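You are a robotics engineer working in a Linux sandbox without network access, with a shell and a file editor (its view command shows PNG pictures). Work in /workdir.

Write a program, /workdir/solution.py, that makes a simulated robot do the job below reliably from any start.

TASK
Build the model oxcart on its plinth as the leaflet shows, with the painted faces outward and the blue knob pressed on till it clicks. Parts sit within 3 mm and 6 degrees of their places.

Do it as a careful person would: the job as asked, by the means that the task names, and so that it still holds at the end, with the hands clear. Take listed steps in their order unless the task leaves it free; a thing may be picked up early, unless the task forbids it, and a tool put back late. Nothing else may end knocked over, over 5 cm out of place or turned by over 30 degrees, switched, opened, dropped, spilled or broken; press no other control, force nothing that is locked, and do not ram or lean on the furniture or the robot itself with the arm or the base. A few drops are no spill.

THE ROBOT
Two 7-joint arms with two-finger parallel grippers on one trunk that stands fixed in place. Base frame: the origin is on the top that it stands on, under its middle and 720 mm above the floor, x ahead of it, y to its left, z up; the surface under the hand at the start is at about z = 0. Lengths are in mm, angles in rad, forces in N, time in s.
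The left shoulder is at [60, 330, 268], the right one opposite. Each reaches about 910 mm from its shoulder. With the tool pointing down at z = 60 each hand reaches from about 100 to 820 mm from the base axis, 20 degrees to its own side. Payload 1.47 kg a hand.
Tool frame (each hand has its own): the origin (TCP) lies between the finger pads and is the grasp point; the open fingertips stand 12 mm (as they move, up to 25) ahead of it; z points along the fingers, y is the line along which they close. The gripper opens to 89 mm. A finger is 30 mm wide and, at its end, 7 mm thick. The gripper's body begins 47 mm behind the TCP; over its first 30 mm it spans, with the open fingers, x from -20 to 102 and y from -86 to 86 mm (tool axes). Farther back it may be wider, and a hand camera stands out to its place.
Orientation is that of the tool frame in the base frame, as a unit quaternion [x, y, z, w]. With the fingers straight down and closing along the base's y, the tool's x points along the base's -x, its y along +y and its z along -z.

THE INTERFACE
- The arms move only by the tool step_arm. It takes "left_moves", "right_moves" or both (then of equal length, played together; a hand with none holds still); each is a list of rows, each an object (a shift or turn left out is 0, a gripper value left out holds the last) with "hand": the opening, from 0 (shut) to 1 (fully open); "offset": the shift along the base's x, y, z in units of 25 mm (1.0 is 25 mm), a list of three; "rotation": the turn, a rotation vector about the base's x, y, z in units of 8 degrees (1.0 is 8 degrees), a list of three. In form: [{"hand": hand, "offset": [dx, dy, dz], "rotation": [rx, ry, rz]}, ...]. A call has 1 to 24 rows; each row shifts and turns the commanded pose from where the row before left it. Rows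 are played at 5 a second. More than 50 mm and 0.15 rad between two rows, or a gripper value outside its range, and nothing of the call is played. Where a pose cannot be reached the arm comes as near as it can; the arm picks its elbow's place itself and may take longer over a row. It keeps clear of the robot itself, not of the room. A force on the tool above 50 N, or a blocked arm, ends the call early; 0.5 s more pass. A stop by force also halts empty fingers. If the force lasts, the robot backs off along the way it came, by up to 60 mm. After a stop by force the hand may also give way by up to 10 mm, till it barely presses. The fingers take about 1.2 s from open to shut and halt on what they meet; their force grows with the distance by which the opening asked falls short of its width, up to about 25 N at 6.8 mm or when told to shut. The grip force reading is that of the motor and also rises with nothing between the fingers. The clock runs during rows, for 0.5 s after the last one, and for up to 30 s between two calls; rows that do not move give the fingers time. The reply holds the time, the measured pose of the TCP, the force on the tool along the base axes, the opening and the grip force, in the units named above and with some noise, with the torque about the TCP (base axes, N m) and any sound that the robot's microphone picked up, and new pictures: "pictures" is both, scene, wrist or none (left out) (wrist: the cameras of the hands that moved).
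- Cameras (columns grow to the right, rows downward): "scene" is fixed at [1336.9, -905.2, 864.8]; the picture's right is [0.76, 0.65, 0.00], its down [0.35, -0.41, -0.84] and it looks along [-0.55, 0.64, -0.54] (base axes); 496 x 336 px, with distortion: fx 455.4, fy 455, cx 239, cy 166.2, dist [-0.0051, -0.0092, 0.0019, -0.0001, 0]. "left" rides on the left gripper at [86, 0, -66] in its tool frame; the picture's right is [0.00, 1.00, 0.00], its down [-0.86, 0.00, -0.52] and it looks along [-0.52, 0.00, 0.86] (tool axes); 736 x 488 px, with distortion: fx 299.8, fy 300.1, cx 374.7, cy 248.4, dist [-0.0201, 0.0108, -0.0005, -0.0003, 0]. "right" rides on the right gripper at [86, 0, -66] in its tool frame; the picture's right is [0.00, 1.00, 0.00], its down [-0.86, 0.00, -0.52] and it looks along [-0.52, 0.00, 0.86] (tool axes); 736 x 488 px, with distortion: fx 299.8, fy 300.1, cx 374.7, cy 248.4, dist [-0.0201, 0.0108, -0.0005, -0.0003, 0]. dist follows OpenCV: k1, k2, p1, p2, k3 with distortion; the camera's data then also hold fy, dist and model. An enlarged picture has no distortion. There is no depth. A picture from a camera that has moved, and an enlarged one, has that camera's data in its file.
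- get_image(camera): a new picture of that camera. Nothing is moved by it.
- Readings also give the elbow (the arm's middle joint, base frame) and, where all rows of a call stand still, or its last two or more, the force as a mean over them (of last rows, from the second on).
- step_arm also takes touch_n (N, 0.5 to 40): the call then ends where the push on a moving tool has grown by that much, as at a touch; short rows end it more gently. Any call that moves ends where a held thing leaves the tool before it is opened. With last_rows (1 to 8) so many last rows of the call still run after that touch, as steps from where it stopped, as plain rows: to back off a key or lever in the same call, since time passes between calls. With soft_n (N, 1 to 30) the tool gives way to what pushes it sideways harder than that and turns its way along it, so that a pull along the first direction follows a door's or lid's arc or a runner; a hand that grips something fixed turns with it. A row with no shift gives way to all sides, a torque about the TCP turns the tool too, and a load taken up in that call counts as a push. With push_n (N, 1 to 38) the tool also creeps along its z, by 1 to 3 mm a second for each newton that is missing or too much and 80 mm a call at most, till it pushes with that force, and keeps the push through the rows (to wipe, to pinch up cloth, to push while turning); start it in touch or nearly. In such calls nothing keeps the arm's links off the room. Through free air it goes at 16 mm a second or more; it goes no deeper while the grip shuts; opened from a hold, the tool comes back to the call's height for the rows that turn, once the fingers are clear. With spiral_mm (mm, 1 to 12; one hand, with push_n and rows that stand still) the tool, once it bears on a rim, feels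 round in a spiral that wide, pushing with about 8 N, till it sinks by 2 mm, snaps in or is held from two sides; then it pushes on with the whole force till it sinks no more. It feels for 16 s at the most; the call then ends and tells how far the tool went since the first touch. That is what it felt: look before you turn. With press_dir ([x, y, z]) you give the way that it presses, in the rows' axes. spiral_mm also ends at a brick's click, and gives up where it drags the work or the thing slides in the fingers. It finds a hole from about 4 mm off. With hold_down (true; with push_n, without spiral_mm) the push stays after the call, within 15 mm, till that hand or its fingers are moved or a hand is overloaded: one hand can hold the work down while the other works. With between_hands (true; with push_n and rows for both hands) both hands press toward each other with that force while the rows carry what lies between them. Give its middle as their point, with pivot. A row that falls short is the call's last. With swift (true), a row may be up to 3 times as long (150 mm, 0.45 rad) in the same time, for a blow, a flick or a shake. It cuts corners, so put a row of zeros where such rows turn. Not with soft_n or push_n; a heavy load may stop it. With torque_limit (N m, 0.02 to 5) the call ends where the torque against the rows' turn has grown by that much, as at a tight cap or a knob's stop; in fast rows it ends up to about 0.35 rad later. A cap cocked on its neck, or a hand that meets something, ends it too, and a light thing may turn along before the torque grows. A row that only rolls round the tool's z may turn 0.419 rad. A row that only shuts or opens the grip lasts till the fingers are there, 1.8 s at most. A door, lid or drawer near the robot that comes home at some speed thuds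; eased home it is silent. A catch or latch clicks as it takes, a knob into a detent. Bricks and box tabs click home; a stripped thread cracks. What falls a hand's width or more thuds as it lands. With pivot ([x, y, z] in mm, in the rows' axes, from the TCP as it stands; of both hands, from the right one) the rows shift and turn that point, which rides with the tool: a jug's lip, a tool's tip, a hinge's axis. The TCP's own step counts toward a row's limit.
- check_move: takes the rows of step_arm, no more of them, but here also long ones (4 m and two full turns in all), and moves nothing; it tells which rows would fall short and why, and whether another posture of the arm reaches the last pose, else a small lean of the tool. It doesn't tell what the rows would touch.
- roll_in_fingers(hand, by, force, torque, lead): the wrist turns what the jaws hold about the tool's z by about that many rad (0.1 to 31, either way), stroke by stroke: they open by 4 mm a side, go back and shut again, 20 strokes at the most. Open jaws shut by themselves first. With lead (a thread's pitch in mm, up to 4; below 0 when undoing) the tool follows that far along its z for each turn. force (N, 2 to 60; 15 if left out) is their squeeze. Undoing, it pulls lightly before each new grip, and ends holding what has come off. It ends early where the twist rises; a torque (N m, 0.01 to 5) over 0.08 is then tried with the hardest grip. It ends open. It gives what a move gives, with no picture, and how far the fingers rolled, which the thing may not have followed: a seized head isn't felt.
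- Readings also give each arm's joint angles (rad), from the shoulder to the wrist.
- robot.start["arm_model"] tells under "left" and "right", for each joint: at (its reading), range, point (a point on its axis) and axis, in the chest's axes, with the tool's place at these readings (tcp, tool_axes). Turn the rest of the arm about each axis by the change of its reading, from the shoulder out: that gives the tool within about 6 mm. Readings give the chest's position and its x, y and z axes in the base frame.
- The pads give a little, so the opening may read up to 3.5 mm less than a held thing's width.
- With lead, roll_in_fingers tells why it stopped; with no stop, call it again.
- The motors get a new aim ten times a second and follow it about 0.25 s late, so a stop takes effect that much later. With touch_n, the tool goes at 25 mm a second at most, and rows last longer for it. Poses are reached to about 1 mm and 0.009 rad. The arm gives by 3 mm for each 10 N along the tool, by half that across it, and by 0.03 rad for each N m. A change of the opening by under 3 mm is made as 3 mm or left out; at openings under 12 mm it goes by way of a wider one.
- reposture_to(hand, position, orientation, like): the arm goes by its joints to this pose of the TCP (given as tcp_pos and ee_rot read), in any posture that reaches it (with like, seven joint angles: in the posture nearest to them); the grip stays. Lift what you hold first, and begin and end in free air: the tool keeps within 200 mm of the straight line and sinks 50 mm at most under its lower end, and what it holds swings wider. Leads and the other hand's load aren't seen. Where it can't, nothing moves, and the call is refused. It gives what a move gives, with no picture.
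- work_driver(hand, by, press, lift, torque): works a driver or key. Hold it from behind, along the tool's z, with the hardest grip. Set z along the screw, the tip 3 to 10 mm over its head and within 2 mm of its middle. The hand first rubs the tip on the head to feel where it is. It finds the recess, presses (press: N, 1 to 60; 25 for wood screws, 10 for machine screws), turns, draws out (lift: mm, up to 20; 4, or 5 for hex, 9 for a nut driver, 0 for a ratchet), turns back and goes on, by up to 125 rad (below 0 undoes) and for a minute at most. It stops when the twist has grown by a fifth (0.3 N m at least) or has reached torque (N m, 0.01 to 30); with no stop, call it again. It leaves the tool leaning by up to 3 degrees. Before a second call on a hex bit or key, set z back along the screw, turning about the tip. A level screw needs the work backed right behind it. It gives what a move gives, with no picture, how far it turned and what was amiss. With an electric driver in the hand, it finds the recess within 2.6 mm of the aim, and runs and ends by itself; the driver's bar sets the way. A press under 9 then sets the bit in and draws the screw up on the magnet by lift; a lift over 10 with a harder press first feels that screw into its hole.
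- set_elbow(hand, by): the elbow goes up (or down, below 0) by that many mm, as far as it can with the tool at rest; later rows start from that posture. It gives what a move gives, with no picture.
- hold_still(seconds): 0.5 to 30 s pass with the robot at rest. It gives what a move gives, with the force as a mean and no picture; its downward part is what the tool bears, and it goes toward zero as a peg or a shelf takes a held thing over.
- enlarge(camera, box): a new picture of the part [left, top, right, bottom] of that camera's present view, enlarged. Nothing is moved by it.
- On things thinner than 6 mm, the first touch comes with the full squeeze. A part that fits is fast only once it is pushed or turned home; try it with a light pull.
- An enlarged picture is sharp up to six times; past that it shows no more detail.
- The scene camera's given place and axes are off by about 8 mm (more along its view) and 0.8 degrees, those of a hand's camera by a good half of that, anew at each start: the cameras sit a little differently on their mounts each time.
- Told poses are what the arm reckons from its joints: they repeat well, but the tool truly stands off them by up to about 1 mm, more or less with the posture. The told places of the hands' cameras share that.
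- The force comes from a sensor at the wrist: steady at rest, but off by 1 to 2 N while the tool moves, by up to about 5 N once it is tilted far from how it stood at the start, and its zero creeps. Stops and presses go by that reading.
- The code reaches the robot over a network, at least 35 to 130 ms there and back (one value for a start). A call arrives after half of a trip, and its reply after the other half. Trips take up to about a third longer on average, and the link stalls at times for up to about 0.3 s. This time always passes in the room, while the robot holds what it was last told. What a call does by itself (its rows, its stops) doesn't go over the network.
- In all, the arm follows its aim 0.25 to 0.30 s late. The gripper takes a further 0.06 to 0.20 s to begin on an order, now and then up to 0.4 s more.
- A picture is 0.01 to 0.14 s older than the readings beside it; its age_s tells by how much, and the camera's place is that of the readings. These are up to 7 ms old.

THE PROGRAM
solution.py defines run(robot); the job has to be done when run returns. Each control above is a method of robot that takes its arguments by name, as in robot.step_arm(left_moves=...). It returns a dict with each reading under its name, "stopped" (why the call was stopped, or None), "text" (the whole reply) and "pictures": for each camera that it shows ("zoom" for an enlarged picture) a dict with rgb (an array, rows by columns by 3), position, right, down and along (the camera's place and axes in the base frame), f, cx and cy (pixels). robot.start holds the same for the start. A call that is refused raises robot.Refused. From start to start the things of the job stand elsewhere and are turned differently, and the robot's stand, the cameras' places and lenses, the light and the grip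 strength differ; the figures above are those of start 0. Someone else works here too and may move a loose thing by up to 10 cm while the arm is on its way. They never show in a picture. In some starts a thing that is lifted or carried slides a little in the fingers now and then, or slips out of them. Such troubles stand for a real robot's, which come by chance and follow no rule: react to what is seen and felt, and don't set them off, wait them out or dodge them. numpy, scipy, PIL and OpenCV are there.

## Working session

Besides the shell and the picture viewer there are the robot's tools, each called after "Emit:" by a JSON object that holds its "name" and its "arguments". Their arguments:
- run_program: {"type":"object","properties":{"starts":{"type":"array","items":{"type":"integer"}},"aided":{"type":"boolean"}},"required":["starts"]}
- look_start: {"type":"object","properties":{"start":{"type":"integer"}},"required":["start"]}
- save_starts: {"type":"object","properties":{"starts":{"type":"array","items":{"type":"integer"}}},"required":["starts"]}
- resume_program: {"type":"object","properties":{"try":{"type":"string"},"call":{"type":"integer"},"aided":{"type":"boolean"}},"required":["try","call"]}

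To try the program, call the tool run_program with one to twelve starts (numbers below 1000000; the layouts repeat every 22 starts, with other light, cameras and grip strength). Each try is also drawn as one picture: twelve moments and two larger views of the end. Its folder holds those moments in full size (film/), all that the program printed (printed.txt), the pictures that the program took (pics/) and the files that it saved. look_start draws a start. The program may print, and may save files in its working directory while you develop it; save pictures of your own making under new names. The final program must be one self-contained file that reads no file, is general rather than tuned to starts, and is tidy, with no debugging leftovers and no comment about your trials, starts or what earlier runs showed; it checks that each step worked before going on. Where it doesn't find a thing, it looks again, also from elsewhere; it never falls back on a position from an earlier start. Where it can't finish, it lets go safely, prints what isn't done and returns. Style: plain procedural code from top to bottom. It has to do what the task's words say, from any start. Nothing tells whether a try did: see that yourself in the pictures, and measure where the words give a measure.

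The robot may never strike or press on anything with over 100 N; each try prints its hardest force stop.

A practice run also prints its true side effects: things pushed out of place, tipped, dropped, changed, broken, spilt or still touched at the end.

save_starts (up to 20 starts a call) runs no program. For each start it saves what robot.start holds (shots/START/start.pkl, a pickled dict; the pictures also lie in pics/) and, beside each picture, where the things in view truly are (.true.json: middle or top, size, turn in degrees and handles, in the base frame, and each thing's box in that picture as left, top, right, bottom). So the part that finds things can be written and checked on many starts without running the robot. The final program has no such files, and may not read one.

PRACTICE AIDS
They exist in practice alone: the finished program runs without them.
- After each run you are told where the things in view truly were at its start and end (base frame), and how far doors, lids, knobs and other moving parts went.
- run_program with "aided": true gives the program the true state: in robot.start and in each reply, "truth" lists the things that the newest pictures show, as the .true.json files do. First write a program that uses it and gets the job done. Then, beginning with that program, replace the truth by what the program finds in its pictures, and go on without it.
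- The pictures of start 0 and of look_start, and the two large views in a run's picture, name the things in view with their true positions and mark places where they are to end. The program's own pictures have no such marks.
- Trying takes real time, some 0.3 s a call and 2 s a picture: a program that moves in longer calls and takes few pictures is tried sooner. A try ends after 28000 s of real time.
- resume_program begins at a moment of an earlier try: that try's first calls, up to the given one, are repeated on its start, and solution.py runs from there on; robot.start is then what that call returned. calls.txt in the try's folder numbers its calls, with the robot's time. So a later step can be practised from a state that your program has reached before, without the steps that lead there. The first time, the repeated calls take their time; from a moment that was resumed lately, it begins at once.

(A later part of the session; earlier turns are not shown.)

```bash
cd /workdir; wc -l src/*.py; cat src/a_geometry.py src/b_shapes.py
```

```text
  160 src/a_geometry.py
   84 src/b_shapes.py
  105 src/c_vision.py
  135 src/d_fit.py
  242 src/e_find.py
  238 src/f_arm.py
  139 src/g_look.py
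  121 src/h_plan.py
  158 src/i_job.py
   87 src/j_floor.py
   23 src/z_run.py
 1492 total
"""Builds the model oxcart on its plinth, in the order of the leaflet.

Lengths are in mm and poses are 4 x 4 matrices in the base frame. Every part is described by a few
convex solids. The same description serves to find the part in the hand cameras' pictures, to
measure how it lies in the fingers, and to keep the hands clear of it.
"""
import functools
import itertools

import cv2
import numpy as np
from scipy.spatial import ConvexHull
from scipy.spatial.distance import cdist
from scipy.spatial.transform import Rotation

X, Y, Z = np.eye(3)
HANDS = ("left", "right")
PAINTS = ["unseen", "mark", "red", "blue", "yellow", "green", "wood", "brass", "black", "paper", "dark", "tray", "table", "room"]
STATE = {}


# ---------------------------------------------------------------- poses

def shift(x=0.0, y=0.0, z=0.0):
    pose = np.eye(4)
    pose[:3, 3] = x, y, z
    return pose


def twist(step):
    """The pose of a shift (first three numbers) and a rotation vector (last three)."""
    pose = shift(*step[:3])
    pose[:3, :3] = cv2.Rodrigues(np.array(step[3:], float))[0]
    return pose


def untwist(pose):
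    return np.r_[pose[:3, 3], Rotation.from_matrix(pose[:3, :3]).as_rotvec()]


def turn(axis, degrees):
    return twist(np.r_[0, 0, 0, axis * np.radians(degrees)])


def inverse(pose):
    back = np.eye(4)
    back[:3, :3] = pose[:3, :3].T
    back[:3, 3] = -pose[:3, 3] @ pose[:3, :3]
    return back


def carry(pose, points):
    return points @ pose[:3, :3].T + pose[:3, 3]


def unit(vectors):
    return vectors / np.maximum(np.linalg.norm(vectors, axis=-1, keepdims=True), 1e-9)


def dot(a, b):
    return (a * b).sum(-1)


# ---------------------------------------------------------------- solids

def box(xs, ys, zs, paint, bevel=0.0):
    """A box between the given bounds; a single number stands for minus to plus that number."""
    spans = [span if np.ndim(span) else (-span, span) for span in (xs, ys, zs)]
    return dict(corners=np.array(list(itertools.product(*spans)), float), paint=paint, bevel=bevel)


def lathe(axis, at, profile, paint, sides=20):
    """A round solid about the x, y or z axis (0, 1, 2) with a profile of (height, radius) pairs."""
    angles = np.arange(sides) * 2 * np.pi / sides
    ring = np.c_[np.cos(angles), np.sin(angles)] * (1 + (np.pi / sides) ** 2 / 3)
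    corners = np.concatenate([np.c_[radius * ring, np.full(sides, height)] for height, radius in profile])
    return dict(corners=np.roll(corners, axis + 1, axis=1) + at, paint=paint, bevel=0.0)


def prism(half, outline, paint):
    """A solid that is 2 * half thick along x, with an outline of (y, z) pairs."""
    return dict(corners=np.array([(x, y, z) for y, z in outline for x in (-half, half)], float), paint=paint, bevel=0.0)


def peg(x, y, foot, tip, radius, chamfer):
    shoulder = tip - chamfer * np.sign(tip - foot)
    return lathe(2, (x, y, 0), [(foot, radius), (shoulder, radius), (tip, radius - chamfer)], "wood")


def disc(axis, at, radius, paint="mark", sides=16):
    """A round mark on a face, such as the mouth of a hole."""
    return dict(lathe(axis, at, [(-0.05, radius), (0.05, radius)], paint, sides), flat=True)


def hull_edges(hull, spacing):
    """Points along the edges of one solid, with the edge's direction and the two faces beside it."""
    rows = []
    for face, neighbours in enumerate(hull.neighbors):
        for slot, other in enumerate(neighbours):
            first, second = hull.equations[[face, other], :3]
            start, end = hull.points[np.delete(hull.simplices[face], slot)]
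            length = np.linalg.norm(end - start)
            if other < face or first @ second > 0.9999 or length < 0.3:
                continue
            count = int(np.ceil(length / spacing - 0.2)) or 1
            for share in (np.arange(count) + 0.5) / count:
                rows.append(np.r_[start + share * (end - start), (end - start) / length, first, second])
    return np.array(rows)


def hull_skin(hull, spacing):
    """Points spread evenly over the faces of one solid, with their normals."""
    triangles = hull.points[hull.simplices]
    areas = np.linalg.norm(np.cross(triangles[:, 1] - triangles[:, 0], triangles[:, 2] - triangles[:, 0]), axis=1) / 2
    count = int(areas.sum() / spacing ** 2) + 1
    faces = np.searchsorted(np.cumsum(areas), (np.arange(count) + 0.5) / count * areas.sum())
    shares = np.random.default_rng(0).dirichlet(np.ones(3), count)
    return np.c_[np.einsum("ij,ijk->ik", shares, triangles[faces]), hull.equations[faces, :3]]


def spread_out(skin):
    """Skin points in such an order that the first so many of them always cover the shape evenly."""
    places, order, gaps = skin[:, :6] * (1, 1, 1, 20, 20, 20), [0], np.inf
    while len(order) < min(len(skin), 1200):
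        gaps = np.minimum(gaps, np.linalg.norm(places - places[order[-1]], axis=1))
        order.append(gaps.argmax())
    return skin[order]


def depth_inside(shape, points):
    """How far each point lies outside the shape (a lower bound); below zero inside it."""
    gaps = points @ shape["planes"][:, :3].T + shape["planes"][:, 3]
    return np.maximum.reduceat(gaps, shape["first_plane"], axis=1).min(1)


def make_shape(solids, spacing=2.5):
    """All that the program needs to know of a rigid thing made of these solids."""
    planes, edges, skin = [], [], np.zeros((0, 7))
    for solid in solids:
        hull = ConvexHull(solid["corners"])
        paint, flat = PAINTS.index(solid["paint"]), solid.get("flat", False)
        rows = hull_edges(hull, spacing)
        edges.append(np.c_[rows, np.tile([solid["bevel"], paint, flat], (len(rows), 1))])
        if flat:
            skin[(skin[:, :3] @ hull.equations[:, :3].T + hull.equations[:, 3]).max(1) < 0.3, 6] = paint
        else:
            planes.append(hull.equations[np.unique(hull.equations.round(3), axis=0, return_index=True)[1]])
            rows = hull_skin(hull, spacing * 1.3)
            skin = np.r_[skin, np.c_[rows, np.full(len(rows), paint)]]
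    edges = np.concatenate(edges)
    corners = np.concatenate([solid["corners"] for solid in solids])
    centre = (corners.min(0) + corners.max(0)) / 2
    shape = dict(planes=np.concatenate(planes), first_plane=np.cumsum([0] + [len(p) for p in planes[:-1]]),
                 solids=solids, corners=corners, centre=centre, radius=np.linalg.norm(corners - centre, axis=1).max())
    buried = [depth_inside(shape, edges[:, :3] + 0.4 * edges[:, a:a + 3] + lean * edges[:, b:b + 3]) < 0
              for a, b, lean in ((6, 9, -0.3), (9, 6, -0.3), (6, 9, 0.4))]
    seam = (buried[0] | buried[1]) & ~buried[2] & (edges[:, 14] == 0) & (dot(edges[:, 6:9], edges[:, 9:12]) < 0.5)
    skin = skin[depth_inside(shape, skin[:, :3] + 0.3 * skin[:, 3:6]) > 0]
    cloud = np.concatenate([corners, edges[:, :3], skin[:, :3]])
    return dict(shape, edges=edges[~seam], skin=spread_out(skin), cloud=cloud[np.unique((cloud / spacing).round(), axis=0, return_index=True)[1]])


# ---------------------------------------------------------------- the kit

SIGNS = (1, -1)
QUARTERS = list(itertools.product(SIGNS, SIGNS))
YOKE_HALF = [[(8.9, 0), (23.8, 0), (27.9, 7.7), (8.9, 7.6)], [(16.7, 7.6), (27.9, 7.7), (40, 11.8), (40, 24.4), (16.7, 21.6)],
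             [(40, 11.8), (52, 7.8), (57.8, 20.5), (40, 24.4)], [(52, 7.8), (56.2, 0), (65.6, 0), (67.7, 25.1), (57.8, 20.5)]]
SOLIDS = dict(
    plinth=[box(130, 100, (0, 14.5), "dark", 2.2), box((-60.7, -39.3), 25.6, (14.5, 61), "dark", 1.7),
            box((74.4, 89.8), 11.9, (14.5, 66.4), "dark", 1.7)] + [peg(-50, s * 16, 61, 73, 4, 1.6) for s in SIGNS],
    chassis=[box(11, 54, 11, "red"), box((11, 188), 8, (-4.5, 10.6), "red", 1.6), peg(176.1, 0, 10.6, 36.1, 4, 1.6)]
    + [solid for s in SIGNS for solid in (lathe(1, (0, 0, 0), [(s * 54, 8), (s * 97.1, 8), (s * 99.1, 6)], "wood"),
                                          peg(0, s * 30, 11, 20.6, 4, 1.55), disc(2, (0, s * 16, 11), 4.1),
                                          disc(2, (0, s * 87, 7.8), 2.5))],
    wheel=[lathe(1, (0, 0, 0), [(-5.7, 55), (5.7, 55)], "black", 48), disc(1, (0, -5.7, 0), 53.6, "red", 48),
           disc(1, (0, 5.7, 0), 53.6, "unseen", 48), lathe(1, (0, 0, 0), [(-11.5, 14), (-5.7, 14)], "red"),
           lathe(1, (0, 0, 0), [(5.7, 14), (12.5, 14)], "yellow"), disc(1, (0, 12.5, 0), 8.3), disc(1, (0, -11.5, 0), 8.3)],
    pin=[lathe(2, (0, 0, 0), [(0, 2.33), (19.6, 2.33)], "brass", 16),
         lathe(2, (0, 0, 0), [(19.6, 5.45), (21.3, 6.4), (37.5, 6.4), (40.5, 4)], "brass")],
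    floor=[box(75.1, 52.1, (0, 10), "mark"), dict(box(75.1, 52.1, (9.95, 10.05), "wood"), flat=True)]
    + [disc(2, (a * 62, b * 44.5, 10), 3.6) for a, b in QUARTERS] + [disc(2, (0, s * 30, 10), 4) for s in SIGNS],
    side=[box(52, 3.8, (0, 51.3), "red", 1.3)]
    + [solid for s in SIGNS for solid in (box((s * 52, s * 71.7), 5, (0, 57.2), "blue", 1.3),
                                          box((s * 52, s * 58.55), (-10.2, -5), (0, 57), "blue", 1.3),
                                          box((s * 65.5, s * 71.7), (-10.2, -5), (0, 57), "blue", 1.3),
                                          peg(s * 62, 0, 57.2, 69.4, 3.6, 1.4), peg(s * 62, 0, 0, -9.5, 3.5, 1.4))],
    gate=[box(38.7, 3.2, (0, 56.8), "red", 1.75)],
    sack=[lathe(2, (0, 0, 0), [(0, 18.9), (6.4, 24), (43.3, 24), (48.6, 21.1), (60.3, 9.4)], "wood", 24),
          lathe(2, (0, 0, 0), [(60.3, 10), (62.8, 10)], "green"), lathe(2, (0, 0, 0), [(62.8, 9), (74, 14.7)], "wood")],
    bar=[box(8, 53.9, (0, 11.5), "yellow")] + [disc(2, (0, s * 44.5, 11.5), 3.85) for s in SIGNS],
    yoke=[box(7.7, 16.7, (7.6, 21.6), "green"), disc(2, (0, 0, 21.6), 4.3)]
    + [prism(7.7, [(s * y, z) for y, z in piece], "green") for s in SIGNS for piece in YOKE_HALF],
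    knob=[lathe(2, (0, 0, 0), [(0, 9.1), (15.1, 9.1), (20.6, 4)], "blue")],
    body_tray=[box((-86.7, 223.1), (-54, 226), (0, 7.9), "tray", 0.8), box((-86.7, -79.8), (-54, 226), (7.9, 29.5), "tray", 0.8)]
    + [box((s * 45.7 - 4, s * 45.7 + 4), 45.2, (7.9, 16), "wood", 1) for s in SIGNS]
    + [lathe(2, (3.3 + a * 62, 130.75 + b * 25, 0), [(7.9, 9.4), (20, 9.4)], "wood") for a, b in QUARTERS]
    + [box((a * 50 - 6.7, a * 50 + 43.5), (203.8 + b * 3.5, 203.8 + b * 9.6), (7.9, 19.7), "wood", 1) for a, b in QUARTERS],
    wheel_tray=[box((-47.2, 262.9), 140, (0, 7.8), "tray", 1), box((-47.2, -40.2), 140, (7.8, 29.5), "tray", 1),
                box((140, 148.1), 20, (7.8, 21.6), "wood", 1)]
    + [box((76.7, 147.9), (a * 85 + b * 6.5, a * 85 + b * 12.2), (7.8, 23.5), "wood", 1) for a, b in QUARTERS]
    + [lathe(2, (228.1, s * 85, 0), [(7.8, 8.4), (31.8, 8.4)], "wood") for s in SIGNS],
    leaflet=[dict(corners=np.array([(x, s * half, z) for x, z in profile for s in SIGNS]), paint=paint, bevel=0.0) for half, profile, paint in (
        (210.0, ((0, 4), (-2, 3), (-152.6, 256.7), (-150.6, 257.7)), "paper"), (200.0, ((-6, 0), (-155, 0), (-155, 250)), "unseen"))],
    fingers=[solid for s in SIGNS for solid in (
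        box(14.9, (s * 44.5, s * 46.8), (-25.9, 11), "black"), box(15.2, (s * 46.8, s * 52.2), (-28.4, 12.6), "black"),
        box(7.5, (s * 52.2, s * 58.35), (-28.4, -0.3), "black"),
        prism(18, [(s * y, z) for y, z in ((46.5, -33), (50.5, -27), (59.5, -26), (78, -47), (70, -58), (44.5, -49))], "unseen"))])
HALF_TURN = turn(Z, 180)
HOLDERS = dict(
    wheel_tray=[("chassis", shift(0, 0, 26.8)), ("wheel", shift(112.3, 85, 63)), ("wheel", shift(112.3, -85, 63) @ HALF_TURN)],
    body_tray=[("floor", shift(0.35, 0.7, 16)), ("side", shift(3.3, 105.7, 20.2) @ HALF_TURN), ("side", shift(3.3, 155.8, 20.2)),
               ("gate", shift(-31.6, 203.8, 8)), ("gate", shift(68.4, 203.8, 8))])
SOLIDS.update({"full_" + tray: SOLIDS[tray] + [dict(solid, corners=carry(place, solid["corners"])) for kind, place in parts for solid in SOLIDS[kind]]
               for tray, parts in HOLDERS.items()})


@functools.lru_cache(None)
def shape_of(kind):
    return make_shape(SOLIDS[kind], 5.0 if kind.endswith(("plinth", "leaflet", "tray")) else 2.5)


def tip_ahead(width):
    """How far the fingertips stand ahead of the TCP at this opening."""
    return np.sqrt(55 ** 2 - (width / 2 - 9) ** 2) - 30


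@functools.lru_cache(None)
def hand_shape(width, with_camera=True):
    """The gripper in the tool frame, at an opening in whole mm."""
    half, tip = width / 2, tip_ahead(width)
    swing = np.arcsin((half - 9) / 55) + 0.5
    knuckle = (35 + 55 * np.sin(swing), -91 + 55 * np.cos(swing))
    solids = [box(23, 53, (-85, -46), "unseen"), box(38, 52, (-150, -85), "unseen"), box((-57, -22), 20, (-120, -77), "unseen"),
              lathe(2, (0, 0, 0), [(-250, 40), (-150, 40)], "unseen", 8)]
    for profile in ([(84, -68), (102, -55), (114, -80), (86, -100)], [(86, -95), (114, -85), (60, -150), (38, -150), (38, -120)]) * with_camera:
        solids.append(dict(corners=np.array([(x, s * 22.0, z) for x, z in profile for s in SIGNS]), paint="unseen", bevel=0.0))
    for s in SIGNS:
        link = [(half + 2, tip - 45), (half + 14, tip - 39), (half + 32, tip - 57), (half + 26, tip - 68), (14, -80)]
        solids += [box(15.4, (s * half, s * (half + 7.8)), (tip - 45, tip), "unseen"),
                   box(9, (s * (half + 7), s * (half + 14)), (tip - 45, tip - 7), "unseen"),
                   prism(17, [(s * y, z) for y, z in link], "unseen"),
                   prism(9, [(s * y, z) for y, z in ((half + 26, tip - 56), knuckle, (40, -97), (30, -88))], "unseen")]
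    return make_shape(solids, 7.0)
```

```bash
cd /workdir; cat src/f_arm.py src/g_look.py
```

```text
# ---------------------------------------------------------------- moving the arms

WIDEST = 88.8
DOWN = turn(X, 180)


class Trouble(Exception):
    """Something went otherwise than planned; the text says what."""


def call(control, **arguments):
    """Uses one of the robot's controls and notes how the hands then stand."""
    try:
        reply = getattr(STATE["robot"], control)(**arguments)
    except STATE["robot"].Refused as refusal:
        raise Trouble(f"{control} was refused ({refusal})") from refusal
    note_readings(reply)
    return reply


def note_readings(reply):
    for hand in HANDS:
        if hand + "_tcp_pos" in reply:
            told = shift(*reply[hand + "_tcp_pos"])
            told[:3, :3] = Rotation.from_quat(reply[hand + "_ee_rot"]).as_matrix()
            STATE["stances"][hand] = dict(told=told, width=reply[hand + "_width"], error=STATE["errors"][hand],
                                          angles=np.array(reply[hand + "_joint angles"]),
                                          force=np.array(reply.get(hand + "_mean force", reply[hand + "_ft_force"])))


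def tool(hand):
    return tool_pose(STATE["stances"][hand])


def other(hand):
    return HANDS[hand == "left"]


def held_by(hand):
    return [thing for thing in STATE["things"] if thing["parent"] == hand]


def apart(first, second):
    """The distance (mm) and the angle (degrees) between two poses."""
    step = untwist(inverse(first) @ second)
    return np.linalg.norm(step[:3]), np.degrees(np.linalg.norm(step[3:]))


def between(start, goal, share):
    """The pose that lies so far along the straight way from one pose to another."""
    return start @ twist(share * untwist(inverse(start) @ goal))


def arm_at(hand, angles):
    """The tool's pose at these joint angles, with each joint's axis and a point on it."""
    model = STATE["arms"][hand]
    pose, axes, points = STATE["chest"], [], []
    for axis, point, angle in zip(unit(np.array(model["axis"])), np.array(model["point"]), angles - model["at"]):
        axes.append(pose[:3, :3] @ axis)
        points.append(carry(pose, point))
        link = twist(np.r_[0, 0, 0, axis * angle])
        link[:3, 3] = point - link[:3, :3] @ point
        pose = pose @ link
    end = shift(*model["tcp"])
    end[:3, :3] = np.transpose(model["tool_axes"])
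    return pose @ end, np.array(axes), np.array(points)


def angles_for(hand, goal, like=None):
    """Joint angles that put the tool at a pose, with the elbow up or like the given ones; None where there are none."""
    model = STATE["arms"][hand]
    wrist = goal[:3, 3] - 200 * goal[:3, 2] - carry(STATE["chest"], np.array(model["point"][0]))
    if np.linalg.norm(wrist) > 730:
        return None
    angles = np.array([np.arctan2(wrist[1], wrist[0]) * model["axis"][0][2], 0.2, 0, 1.5, 0, 1.2, 0]) if like is None else like.copy()
    if like is None:
        pose, axes, _ = arm_at(hand, angles)
        angles[6] = axes[6] @ pose[:3, 2] * np.arctan2(goal[:3, 0] @ pose[:3, 1], goal[:3, 0] @ pose[:3, 0])
    free = [0, 1, 3, 4, 5, 6]
    for _ in range(30):
        pose, axes, points = arm_at(hand, angles)
        error = np.r_[(goal - pose)[:3, 3] / 300, cv2.Rodrigues(goal[:3, :3] @ pose[:3, :3].T)[0][:, 0]]
        if np.linalg.norm(error) < 2e-3:
            angles[6] = angles[6] if like is not None else (angles[6] + np.pi) % (2 * np.pi) - np.pi
            return angles if joint_room(hand, angles) > 0.03 else None
        rates = np.c_[np.cross(axes, pose[:3, 3] - points) / 300, axes][free].T
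        change = np.linalg.solve(rates.T @ rates + 1e-3 * np.eye(6), rates.T @ error)
        angles[free] += change / max(1, np.abs(change).max() / 0.4)
    return None


def joint_room(hand, angles):
    lowest, highest = np.transpose(STATE["arms"][hand]["range"])
    return min((angles - lowest).min(), (highest - angles).min())


def arm_spine(hand, angles):
    """Points along the middle of an arm, from its foot to its flange."""
    joints = arm_at(hand, angles)[2]
    joints = np.r_[[joints[0] * (1, 1, 0)], joints]
    return np.concatenate([np.linspace(a, b, int(np.linalg.norm(b - a) / 50) + 2)[1:] for a, b in zip(joints, joints[1:])])


def surroundings(hand, but=(), with_other_arm=True):
    """What a hand has to keep clear of: points on the things and on the other hand, and the other arm's spine."""
    things = [thing for thing in STATE["things"] if thing["parent"] != hand and not any(thing is left_out for left_out in but)]
    stance = STATE["stances"][other(hand)]
    clouds = [carry(pose_of(thing), shape_of(thing["kind"])["cloud"]) for thing in things]
    clouds += [carry(tool_pose(stance), hand_shape(round(stance["width"]))["cloud"])] * with_other_arm
    return dict(cloud=np.concatenate([np.zeros((0, 3)), *clouds]), spine=arm_spine(other(hand), stance["angles"])[:None if with_other_arm else 6])


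def gap_to(cloud, shape, pose, enough):
    """How far a shape at a pose stays from these points and from the table and its bounds; at most enough."""
    corners = carry(pose, shape["corners"])
    near = cloud[((cloud > corners.min(0) - enough) & (cloud < corners.max(0) + enough)).all(1)]
    near = carry(inverse(pose), near)
    near = near[((near > shape["corners"].min(0) - enough) & (near < shape["corners"].max(0) + enough)).all(1)]
    return min(enough, corners[:, 2].min(), 680 - np.abs(corners[:, 1]).max(), depth_inside(shape, near).min(initial=enough))


def arm_gap(hand, angles, around):
    """How far an arm's links and its hand stay from the other arm, and its links from all else."""
    spine, pose = arm_spine(hand, angles), arm_at(hand, angles)[0]
    body = np.r_[spine, carry(pose, np.array([(0, 0, -100), (0, 0, -40), (60, 0, -90)]))]
    tall = around["cloud"][around["cloud"][:, 2] > spine[10:, 2].min() - 100][::3]
    return min(cdist(body, around["spine"]).min() - 120, spine[10:, 2].min() - 60, cdist(spine[10:], tall).min(initial=1e3) - 55)


def load_gap(hand, pose, around, enough):
    """How far a hand and what it holds would stay from all else, with the tool at this pose."""
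    loads = [(hand_shape(round(STATE["stances"][hand]["width"])), np.eye(4))]
    loads += [(shape_of(thing["kind"]), inverse(tool(hand)) @ pose_of(thing)) for thing in held_by(hand)]
    return min(gap_to(around["cloud"], shape, pose @ place, enough) for shape, place in loads)


def aim_of(hand):
    """Where a hand has been told to be. It rests within a millimetre of that, unless something holds it back."""
    return STATE["aims"][hand] @ twist(STATE["errors"][hand]["step"])


def move(goals, pace=30.0, **options):
    """Moves hands straight to poses, by pace mm a row at most. Returns why it was stopped, or None."""
    starts = {hand: STATE["aims"][hand] for hand in goals}
    ends = {hand: goal @ inverse(twist(STATE["errors"][hand]["step"])) for hand, goal in goals.items()}
    steps = {hand: np.r_[(ends[hand] - starts[hand])[:3, 3] / 25, np.degrees(untwist(ends[hand] @ inverse(starts[hand]))[3:]) / 8] for hand in goals}
    count = int(max(max(np.linalg.norm(step[:3]) * 25 / pace, np.linalg.norm(step[3:]) * 1.2) for step in steps.values())) + 1
    for first in range(0, count, 24):
        rows = {hand + "_moves": [dict(offset=list(step[:3] / count), rotation=list(step[3:] / count))] * min(24, count - first)
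                for hand, step in steps.items()}
        stopped = call("step_arm", **rows, **options)["stopped"]
        if stopped:
            for hand, step in steps.items():
                told = STATE["stances"][hand]["told"]
                share = (told - starts[hand])[:3, 3] @ step[:3] / (25 * step[:3] @ step[:3] + 1e-6)
                on_line = between(starts[hand], ends[hand], share)
                STATE["aims"][hand] = on_line if "row's line" in stopped else told
            return stopped
    STATE["aims"].update(ends)
    return None


def go(hand, goal, pace=30.0):
    """Moves a hand straight to a pose through free air."""
    for _ in range(2):
        stopped = move({hand: goal}, pace)
        if stopped:
            raise Trouble(f"the {hand} hand was {stopped}")
        if max(apart(tool(hand), goal)) < 2.5:
            return
        STATE["aims"][hand] = STATE["stances"][hand]["told"]
    if max(apart(tool(hand), goal)) > 6:
        raise Trouble(f"the {hand} hand does not reach its place")


def set_width(hand, width):
    """Opens or shuts a gripper. Returns the opening that it then has."""
    if abs(STATE["stances"][hand]["width"] - width) > 1.5:
        call("step_arm", **{hand + "_moves": [dict(hand=float(min(width / WIDEST, 1)))]})
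        call("hold_still", seconds=0.5)
    return STATE["stances"][hand]["width"]


def leg_is_clear(hand, start, goal, around, margin):
    """Whether the straight way between two poses keeps the margin, or at least as clear as its ends do."""
    distance, angle = apart(start, goal)
    gaps = [load_gap(hand, between(start, goal, share), around, margin) for share in np.linspace(0, 1, int(distance / 12 + angle / 6) + 2)]
    return min(gaps) >= min(gaps[0], gaps[-1]) - 1


def swing_is_clear(hand, first, last, around):
    """Whether an arm keeps well clear of everything while its joints turn from one posture to another."""
    for angles in np.linspace(first, last, int(np.abs((last - first) * (25, 25, 10, 20, 10, 10, 5)).max()) + 2):
        if load_gap(hand, arm_at(hand, angles)[0], around, 18) < 18 or arm_gap(hand, angles, around) < 0:
            return False
    return True


def way_up(hand, pose, level, around, like=None):
    """A pose over the given one where the hand and its load clear this level, with its joint angles."""
    lowest = load_gap(hand, shift(0, -pose[1, 3], 0) @ pose, dict(cloud=np.zeros((0, 3))), 500)
    inward = unit((arm_spine(hand, STATE["stances"][hand]["angles"])[0] - pose[:3, 3]) * (1, 1, 0))
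    for pulled in (0, 40, 90):
        raised = shift(*pulled * inward + max(level - lowest, 0) * Z) @ pose
        angles = angles_for(hand, raised, like)
        if angles is not None and leg_is_clear(hand, pose, raised, around, 12):
            return raised, angles
    return None


def travel(hand, goal):
    """Takes a hand through free air to a pose: up, across and down."""
    start, around, now = tool(hand), surroundings(hand), STATE["stances"][hand]["angles"]
    distance, angle = apart(start, goal)
    if distance < 120 and angle < 30 and angles_for(hand, goal, now) is not None and leg_is_clear(hand, start, goal, around, 12):
        return go(hand, goal)
    for level in (100, 150, 200, 270, 50, 350):
        first, last = way_up(hand, start, level, around, now), way_up(hand, goal, level, around)
        if first and last and swing_is_clear(hand, first[1], last[1], around):
            if apart(start, first[0])[0] > 1:
                go(hand, first[0])
            STATE["errors"][hand] = dict(step=np.zeros(6), slack=STANCE_SLACK)
            reply = call("reposture_to", hand=hand, position=list(last[0][:3, 3]), like=list(last[1]),
                         orientation=list(Rotation.from_matrix(last[0][:3, :3]).as_quat()))
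            STATE["aims"][hand] = STATE["stances"][hand]["told"] if reply["stopped"] else last[0]
            if reply["stopped"]:
                raise Trouble(f"the {hand} arm was {reply['stopped']}")
            return go(hand, goal) if apart(last[0], goal)[0] > 0.5 else None
    raise Trouble(f"there is no clear way for the {hand} hand")


def park(hand):
    """Takes a hand out of the other's way, to its own side."""
    side = 1 if hand == "left" else -1
    if tool(hand)[1, 3] * side < 470 or tool(hand)[2, 3] < 280:
        travel(hand, shift(330, side * 500, 300) @ turn(Z, -side * 90) @ DOWN)


# ---------------------------------------------------------------- looking

LOOSE_PARTS = ("yoke", "bar", "bar", "sack", "sack", "knob", "pin", "pin")
# Views of the left half of the table: the spot looked at, the heading from which, and the lean.
SURVEY = [(380, 400, 180, 35), (540, 240, 135, 35), (540, 400, 90, 20), (520, 40, 45, 20),
          (620, 240, 0, 20), (470, 300, 315, 10), (380, 80, 270, 35), (460, 320, 225, 35)]
CONVINCING = 0.22


def look(hand, zoom_on=None):
    """A view from a hand's camera: all of it, or enlarged about a spot."""
    call("hold_still", seconds=0.5)
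    if zoom_on is None:
        view = make_view(hand, call("get_image", camera=hand)["pictures"][hand], STATE["stances"])
        STATE["lenses"][hand] = dict(hand=hand, lens=view["lens"], on_tool=view["on_tool"], size=np.array(view["rgb"].shape[1::-1]))
        return view
    whole = dict(STATE["lenses"][hand], stances=STATE["stances"])
    part = whole["size"] * np.clip(100 / np.linalg.norm(camera_pose(whole)[:3, 3] - zoom_on), 0.25, 0.6)
    corner = np.clip(project(whole, inverse(camera_pose(whole)), zoom_on) - part / 2, 0, whole["size"] - part)
    return make_view(hand, call("enlarge", camera=hand, box=[int(n) for n in (*corner, *corner + part)])["pictures"]["zoom"], STATE["stances"])


def viewpoint(spot, heading, lean, distance):
    """The tool pose whose camera sees a spot from this heading, lean and distance."""
    return shift(*spot) @ turn(Z, heading) @ turn(Y, lean - 20) @ DOWN @ shift(*-CAMERA_AT - distance * turn(Y, -20)[:3, 2])


def go_and_see(hand, targets, eyes, distances):
    """Puts a free hand where its camera sees these points, from a direction unlike those of the given eyes."""
    around, options, spot = surroundings(hand), [], targets.mean(0)
    blockers = [(shape_of(thing["kind"]), pose_of(thing)) for thing in STATE["things"] if thing["parent"] != other(hand)]
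    blockers.append((hand_shape(round(STATE["stances"][other(hand)]["width"])), tool(other(hand))))
    set_width(hand, WIDEST)
    for heading, lean, distance in itertools.product(range(0, 360, 30), (15, 35, 55), distances):
        pose = viewpoint(spot, heading, lean, distance)
        eye = carry(pose, CAMERA_AT)
        alike = max([(unit(eye - spot) @ unit(earlier - spot)) ** 2 for earlier in eyes], default=0)
        cost = 4 * max(alike - 0.3, 0) + 5 * hidden(targets, eye, blockers).mean() + distance / 150 + abs(lean - 35) / 100
        options.append((cost + apart(tool(hand), pose)[1] / 600, pose))
    for _, pose in sorted(options, key=lambda option: option[0]):
        angles = angles_for(hand, pose)
        if angles is not None and strain(hand, angles) < 1 and load_gap(hand, pose, around, 30) == 30 and arm_gap(hand, angles, around) > 15:
            try:
                travel(hand, pose)
                return True
            except Trouble:
                continue
    return False


def views_of(spot, count, distances=(190, 250, 320)):
    """Views of a spot from several directions, by the free hand that is nearest to it."""
    hand = HANDS[int(spot[1] < 0)]
    hand = other(hand) if held_by(hand) else hand
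    park(other(hand))
    views = []
    while len(views) < count and go_and_see(hand, spot + 6 * np.r_[np.eye(3), -np.eye(3)[:2]], [camera_pose(view)[:3, 3] for view in views], distances):
        views.append(look(hand))
    return views


def survey_views():
    """Views of the whole table, each hand seeing its own half."""
    views = []
    for hand, side in zip(HANDS, SIGNS):
        park(other(hand))
        set_width(hand, WIDEST)
        for x, y, heading, lean in SURVEY:
            try:
                travel(hand, viewpoint((x, side * y, 0), side * heading, lean, 370))
                views.append(look(hand))
            except Trouble:
                continue
    return views


def find(kind, views, area=TABLE_AREA, anyhow=False):
    """A thing of this kind that is not yet known, or None. A doubtful one is looked at from nearer by."""
    tried = []
    for score, thing in search(kind, views, area, anyhow):
        spot = centre_of(thing)
        if score > 1.5 * CONVINCING or score > CONVINCING and shape_of(kind)["radius"] > 150:
            return thing
        if score > -0.03 and all(np.linalg.norm(spot - earlier) > 30 for earlier in tried):
            tried.append(spot)
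            reach = 15 + shape_of(kind)["radius"] / 2
            closer = views_of(spot, 3, (190, 250, 320) if reach < 70 else (370,))
            for score, thing in search(kind, closer, np.array([spot[:2] - reach, spot[:2] + reach]), reach < 70)[:1]:
                if score > CONVINCING:
                    return thing
    return None


def find_anywhere(kind, views):
    """Finds a thing in these views of the table or else in new ones, and adds it to the known things."""
    for attempt in range(3):
        thing = find(kind, views, anyhow=attempt > 0 and shape_of(kind)["radius"] < 150)
        if thing:
            STATE["things"].append(thing)
            return thing
        if attempt:
            break
        views = [view for spot in itertools.product((330, 620), (-420, -140, 140, 420)) for view in views_of(np.r_[spot, 0], 2, (300,))]
    raise Trouble(f"a {kind} is nowhere to be seen")


def survey():
    """Learns how the cameras sit and where all things are."""
    views, fingers = survey_views(), []
    for hand in HANDS:
        own = [view for view in views if view["hand"] == hand]
        balance_colours(own)
        fingers.append(calibrate_on_fingers(own))
    for tray, parts in HOLDERS.items():
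        holder = find_anywhere("full_" + tray, views)
        seat(holder, None, pose_of(holder), RESTING)["kind"] = tray
        STATE["things"] += [seat(dict(kind=kind), holder, place, slack((1.5, 1, 0.7), (2, 1, 1))) for kind, place in parts]
    STATE["built"]["plinth"] = find_anywhere("plinth", views)
    things = list(STATE["things"])
    adjust(views, things, things + errors_in(views) + list(STATE["mounts"].values()), (6, 4, 3, 2, 2), fingers)
    for kind in ("leaflet", *LOOSE_PARTS):
        find_anywhere(kind, views)


def find_again(thing, near):
    """Looks for a thing that is not where it was thought to be, first near a spot and then all over the table."""
    STATE["things"] = [known for known in STATE["things"] if known is not thing]
    views = views_of(np.r_[near[:2], 20], 3, (260, 320))
    area = np.clip([near[:2] - 170, near[:2] + 170], *TABLE_AREA)
    found = find(thing["kind"], views, area) or find(thing["kind"], views, area, True)
    if found:
        STATE["things"].append(found)
    else:
        found = find_anywhere(thing["kind"], survey_views())
    thing.clear()
    thing.update(found)
    STATE["things"][-1] = thing
```

```bash
cd /workdir; cat src/h_plan.py src/j_floor.py src/z_run.py
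```

```text
# ---------------------------------------------------------------- choosing grips

BACK_OFF = 55.0
# For each part its holds: the point between the pads, the line of closing, the width there, and how poor a hold it is.
HOLDS = dict(
    chassis=[((42, 0, 3), Y, 16, 0), ((60, 0, 3), Y, 16, 1)],
    wheel=[((0, 0, 45), Y, 11.4, 0), ((0, 9.5, 0), X, 28, 3), ((0, -9, 0), X, 28, 3)],
    pin=[((0, 0, 31), Y, 12.8, 0)],
    side=[((x, 0, 44), Y, 7.6, abs(x) / 50) for x in (0, 25, -25)] + [((x, 0, 25.6), Z, 51.3, 3) for x in (0, 30, -30)],
    gate=[((0, 0, 49), Y, 6.4, 0), ((0, 0, 28.4), X, 77.4, 4)] + [((x, 0, 28.4), Z, 56.8, 3) for x in (0, 20, -20)],
    sack=[((0, 0, 70), Y, 27, 0), ((0, 0, 38), Y, 48, 2)],
    bar=[((0, y, 7), axis, width, abs(y) / 60) for y in (0, 25, -25) for axis, width in ((X, 16), (Z, 11.5))],
    yoke=[((0, 0, 16), X, 15.4, 0), ((0, 0, 14.6), Z, 14, 2)] + [((0, s * 32, 16), X, 15.4, 1) for s in SIGNS]
    + [((0, s * 40, 18), Z, 12.6, 3) for s in SIGNS],
    knob=[((0, 0, 10), Y, 18.2, 0)])


@functools.lru_cache(None)
def symmetries(kind):
    """The turns that leave a part as it is."""
    if kind in SPIN_AXIS:
        return [turn(SPIN_AXIS[kind], angle) for angle in range(0, 360, 15)]
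    return [np.eye(4)] if kind in ("chassis", "side") else [np.eye(4), HALF_TURN]


@functools.lru_cache(None)
def grips_of(kind):
    """The ways to take a part: each the tool's pose in the part's frame, the width, and a cost."""
    grips = []
    for (point, axis, width, cost), sign, pitch, depth, aside in itertools.product(HOLDS[kind], SIGNS, range(0, 360, 15), (13, 9, 5), (0, 7, -7)):
        ahead = -Z if axis[2] == 0 else Y
        frame = shift(*point)
        frame[:3, :3] = np.c_[np.cross(sign * axis, ahead), sign * axis, ahead]
        if pitch == 0 if kind == "wheel" and axis is Y else sign > 0 or kind not in SPIN_AXIS:
            grips.append(dict(tool=frame @ turn(Y, pitch) @ shift(-aside, 0, depth - tip_ahead(width)), width=width,
                              cost=cost + ((13 - depth) / 8) ** 2 + abs(aside) / 14))
    return grips


def strain(hand, angles):
    """The cost of a posture: near a joint's end, with a straight wrist, or at full stretch."""
    if angles is None:
        return np.inf
    joints = arm_at(hand, angles)[2]
    excess = ((0.3 - joint_room(hand, angles)) / 0.15, (0.3 - abs(angles[5])) / 0.2, (np.linalg.norm(joints[4] - joints[0]) - 610) / 20)
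    return (np.maximum(excess, 0) ** 2).sum()


def lean_cost(pose):
    return (np.arccos(np.clip(-pose[2, 2], -1, 1)) / 0.6) ** 2


def stand_at(hand, kind, grip, pose, lead, around):
    """What it costs to stand in a grip on a part at this pose, and to come or go along the lead: (cost, opening)."""
    at = pose @ grip["tool"]
    shut, back = hand_shape(round(grip["width"])), at @ shift(0, 0, -BACK_OFF)
    cloud = np.r_[around["cloud"], carry(pose, shape_of(kind)["cloud"])]
    tight = gap_to(around["cloud"], shut, at, 4)
    if tight < 1:
        return np.inf, None
    postures = [angles_for(hand, where) for where in (at, back, shift(*lead) @ at)]
    cost = max(strain(hand, angles) for angles in postures)
    if cost == np.inf or arm_gap(hand, postures[0], around) < 5:
        return np.inf, None
    tight = min([tight] + [gap_to(around["cloud"], shut, shift(*share * lead) @ at, 4) for share in (0.2, 0.5, 1)])
    options = []
    for spare in (18, 12, 7):
        opening = min(grip["width"] + spare, WIDEST)
        gap = min(gap_to(cloud, hand_shape(round(opening)), between(at, back, share), min(tight, 4)) for share in (0, 0.25, 0.55, 1))
        options.append((cost + (18 - spare) / 20 + (4 - gap) ** 2 / 3 if gap >= 1 else np.inf, opening))
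    return min(options)


def best_stand(hand, kind, grip, poses, lead, around, limit):
    """Of a part's equal poses, the one where a grip stands best, if it costs less than the limit."""
    best = dict(cost=limit, pose=None)
    for pose in sorted(poses, key=lambda pose: lean_cost(pose @ grip["tool"])):
        cost = lean_cost(pose @ grip["tool"]) + max(pose[1, 3] * (-1 if hand == "left" else 1) + 50, 0) / 400
        if cost < best["cost"] - 0.1:
            further, opening = stand_at(hand, kind, grip, pose, lead, around)
            best = dict(cost=cost + further, pose=pose, opening=opening) if cost + further < best["cost"] else best
    return best


def fits(kind, grip):
    """Whether the hand keeps clear of the very part that it takes in this grip."""
    if "fits" not in grip:
        grip["fits"] = depth_inside(hand_shape(round(grip["width"] + 3)), carry(inverse(grip["tool"]), shape_of(kind)["cloud"])).min() > 0.2
    return grip["fits"]


def equal_poses(kind, pose):
    return [pose @ symmetry for symmetry in symmetries(kind)]


def plan_fetch(things, goals, lead, limit=22):
    """The best thing, hand and grip for taking one of the things to one of the goal poses; None if there is none."""
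    options, best = [], None
    for thing in things:
        starts = equal_poses(thing["kind"], pose_of(thing))
        ups = [np.array([pose[2, :3] for pose in poses]) for poses in (starts, goals)]
        for grip in grips_of(thing["kind"]):
            leans = [(np.arccos(np.clip(-(up @ grip["tool"][:3, 2]).min(), -1, 1)) / 0.6) ** 2 for up in ups]
            if leans[0] < 4.5 and leans[1] < 8:
                options.append((grip["cost"] + sum(leans), leans[1], thing, starts, grip))
    around = {(hand, id(thing)): surroundings(hand, [thing], False) for hand in HANDS for thing in things}
    for bound, later, thing, starts, grip in sorted(options, key=lambda option: option[0]):
        if bound > limit - 0.2:
            break
        for hand in HANDS if fits(thing["kind"], grip) else ():
            near = around[hand, id(thing)]
            take = best_stand(hand, thing["kind"], grip, starts, 40 * Z, near, limit - grip["cost"] - later)
            if take["pose"] is not None:
                leave = best_stand(hand, thing["kind"], grip, goals, lead, near, limit - grip["cost"] - take["cost"])
                if leave["pose"] is not None:
                    limit = grip["cost"] + take["cost"] + leave["cost"]
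                    best = dict(thing=thing, hand=hand, opening=take["opening"], width=grip["width"], cost=limit,
                                tool=inverse(pose_of(thing)) @ take["pose"] @ grip["tool"])
    return best


# ---------------------------------------------------------------- the floor, which is too wide for one hand

def floor_hands(pose, spare):
    """Both hands with shut fingers at the two ends of the floor, the left one at the end that its x axis points to."""
    at_end = shift(83 + spare, 0, 4.5) @ turn(Y, 3) @ turn(Z, -90) @ DOWN @ shift(0, 0, -tip_ahead(0))
    return dict(left=pose @ at_end, right=pose @ HALF_TURN @ at_end)


def drag_floor(floor):
    """Draws the floor away from its tray's rim with a fingertip, to make room for a hand behind it."""
    hand, tray = "left", floor["parent"]
    park(other(hand))
    for attempt in range(4):
        pose = pose_of(floor)
        press = pose @ shift(20 + 8 * attempt, 0, 10) @ turn(Z, -90) @ DOWN @ shift(0, 0, -tip_ahead(0))
        set_width(hand, 0)
        travel(hand, shift(0, 0, 45) @ press)
        views = [look(hand)]
        refit(views, family_of(floor), (8, 5, 3, 2, 1.5))
        if likeness(floor, views) < CONVINCING:
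            lose(floor, "is not where it was")
        way = 25 - (inverse(pose_of(tray)) @ pose_of(floor))[0, 3]
        if way < 3:
            return
        press = pose_of(floor) @ inverse(pose) @ press
        go(hand, shift(0, 0, 4) @ press, 12)
        move({hand: shift(0, 0, -4) @ press}, 1, touch_n=3)
        go(hand, shift(0, 0, -1.5) @ aim_of(hand))
        move({hand: shift(*way * pose_of(tray)[:3, 0]) @ aim_of(hand)}, 3)
        go(hand, shift(0, 0, 45) @ aim_of(hand), 12)
        set_pose(floor, shift(*way * pose_of(tray)[:3, 0]) @ pose_of(floor))["slack"] = slack((30, 5, 0.5), (0.4, 0.4, 5))
    raise Trouble("the floor does not come away from the tray's rim")


def carry_floor(floor, goal, pace):
    """Moves the floor to a pose between both hands."""
    start = pose_of(floor)
    pieces = int(apart(start, goal)[1] / 10) + 1
    for piece in range(1, pieces + 1):
        change = between(start, goal, piece / pieces) @ inverse(pose_of(floor))
        if move({hand: change @ aim_of(hand) for hand in HANDS}, pace):
            raise Trouble("the floor was stopped on its way")


def lay_floor(floor, chassis, place):
    """Takes the floor between the backs of both hands' fingers and sets it on the chassis."""
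    drag_floor(floor)
    for hand in HANDS:
        set_width(hand, 0)
        travel(hand, shift(0, 0, 40) @ floor_hands(pose_of(floor), 2)[hand])
    refit([look(hand) for hand in HANDS], family_of(floor))
    pose = pose_of(floor)
    move(floor_hands(shift(0, 0, 12) @ pose, 2), 10)
    if move(floor_hands(pose, 2), 2, touch_n=5):
        raise Trouble("the fingers do not get down beside the floor")
    call("hold_still", seconds=0.5)
    zero = {hand: STATE["stances"][hand]["force"] for hand in HANDS}

    def squeeze():
        call("hold_still", seconds=0.5)
        return sum(side * (STATE["stances"][hand]["force"] - zero[hand]) @ pose_of(floor)[:3, 0] for hand, side in zip(HANDS, SIGNS)) / 2

    for _ in range(8):
        missing = 13 - squeeze()
        if missing < 2:
            break
        move({hand: shift(*-side * min(missing / 6, 2) * pose[:3, 0]) @ aim_of(hand) for hand, side in zip(HANDS, SIGNS)}, 1)
    pose = shift(*((tool("left") + tool("right"))[:3, 3] / 2 - pose[:3, 3]) @ pose[:3, 0] * pose[:3, 0]) @ pose
    seat(floor, "left", inverse(tool("left")) @ pose, slack((2, 1, 2), (1, 2, 1)))["width"] = 0
    place = min(equal_poses("floor", place), key=lambda equal: apart(pose, pose_of(chassis) @ equal)[1])
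    carry_floor(floor, shift(0, 0, 20) @ pose, 5)
    carry_floor(floor, shift(0, 0, 150 - pose[2, 3]) @ pose, 15)
    carry_floor(floor, pose_of(chassis) @ place @ shift(0, 0, 67), 15)
    for height in (16, 13, 13, 6, 0.5):
        if height > 10 or height > 5:
            refit([look(hand) for hand in HANDS], list(STATE["built"].values()) + [floor])
        carry_floor(floor, pose_of(chassis) @ place @ shift(0, 0, height), 8 if height > 10 else 2)
        squeeze()
    pose = pose_of(floor)
    move({hand: shift(*side * 6 * pose[:3, 0]) @ aim_of(hand) for hand, side in zip(HANDS, SIGNS)}, 2)
    set_pose(seat(floor, chassis, place, slack(3, 4)), pose)
    move({hand: shift(0, 0, 70) @ aim_of(hand) for hand in HANDS}, 15)
    confirm("left", floor, "floor", None)
    if (pose_of(chassis)[:3, 0] @ pose_of(floor)[:3, 0]) < 0:
        floor["seat"] = floor["seat"] @ HALF_TURN


# ---------------------------------------------------------------- the job

def begin(robot):
    chest = shift(*robot.start["chest position"])
    chest[:3, :3] = np.transpose(robot.start["chest axes"])
    STATE.update(robot=robot, arms=robot.start["arm_model"], chest=chest, things=[], built={}, stances={}, gains={},
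                 dice=np.random.default_rng(0), mounts={hand: dict(step=np.zeros(6), slack=MOUNT_SLACK) for hand in HANDS},
                 errors={hand: dict(step=np.zeros(6), slack=STANCE_SLACK) for hand in HANDS})
    note_readings(robot.start)
    STATE.update(lenses={}, aims={hand: STATE["stances"][hand]["told"] for hand in HANDS})


def run(robot):
    begin(robot)
    try:
        survey()
        for name, kind, parent, place in STEPS:
            if name not in STATE["built"]:
                build(name, kind, STATE["built"][parent], place)
    except Trouble as trouble:
        print("Not done:", trouble)
```

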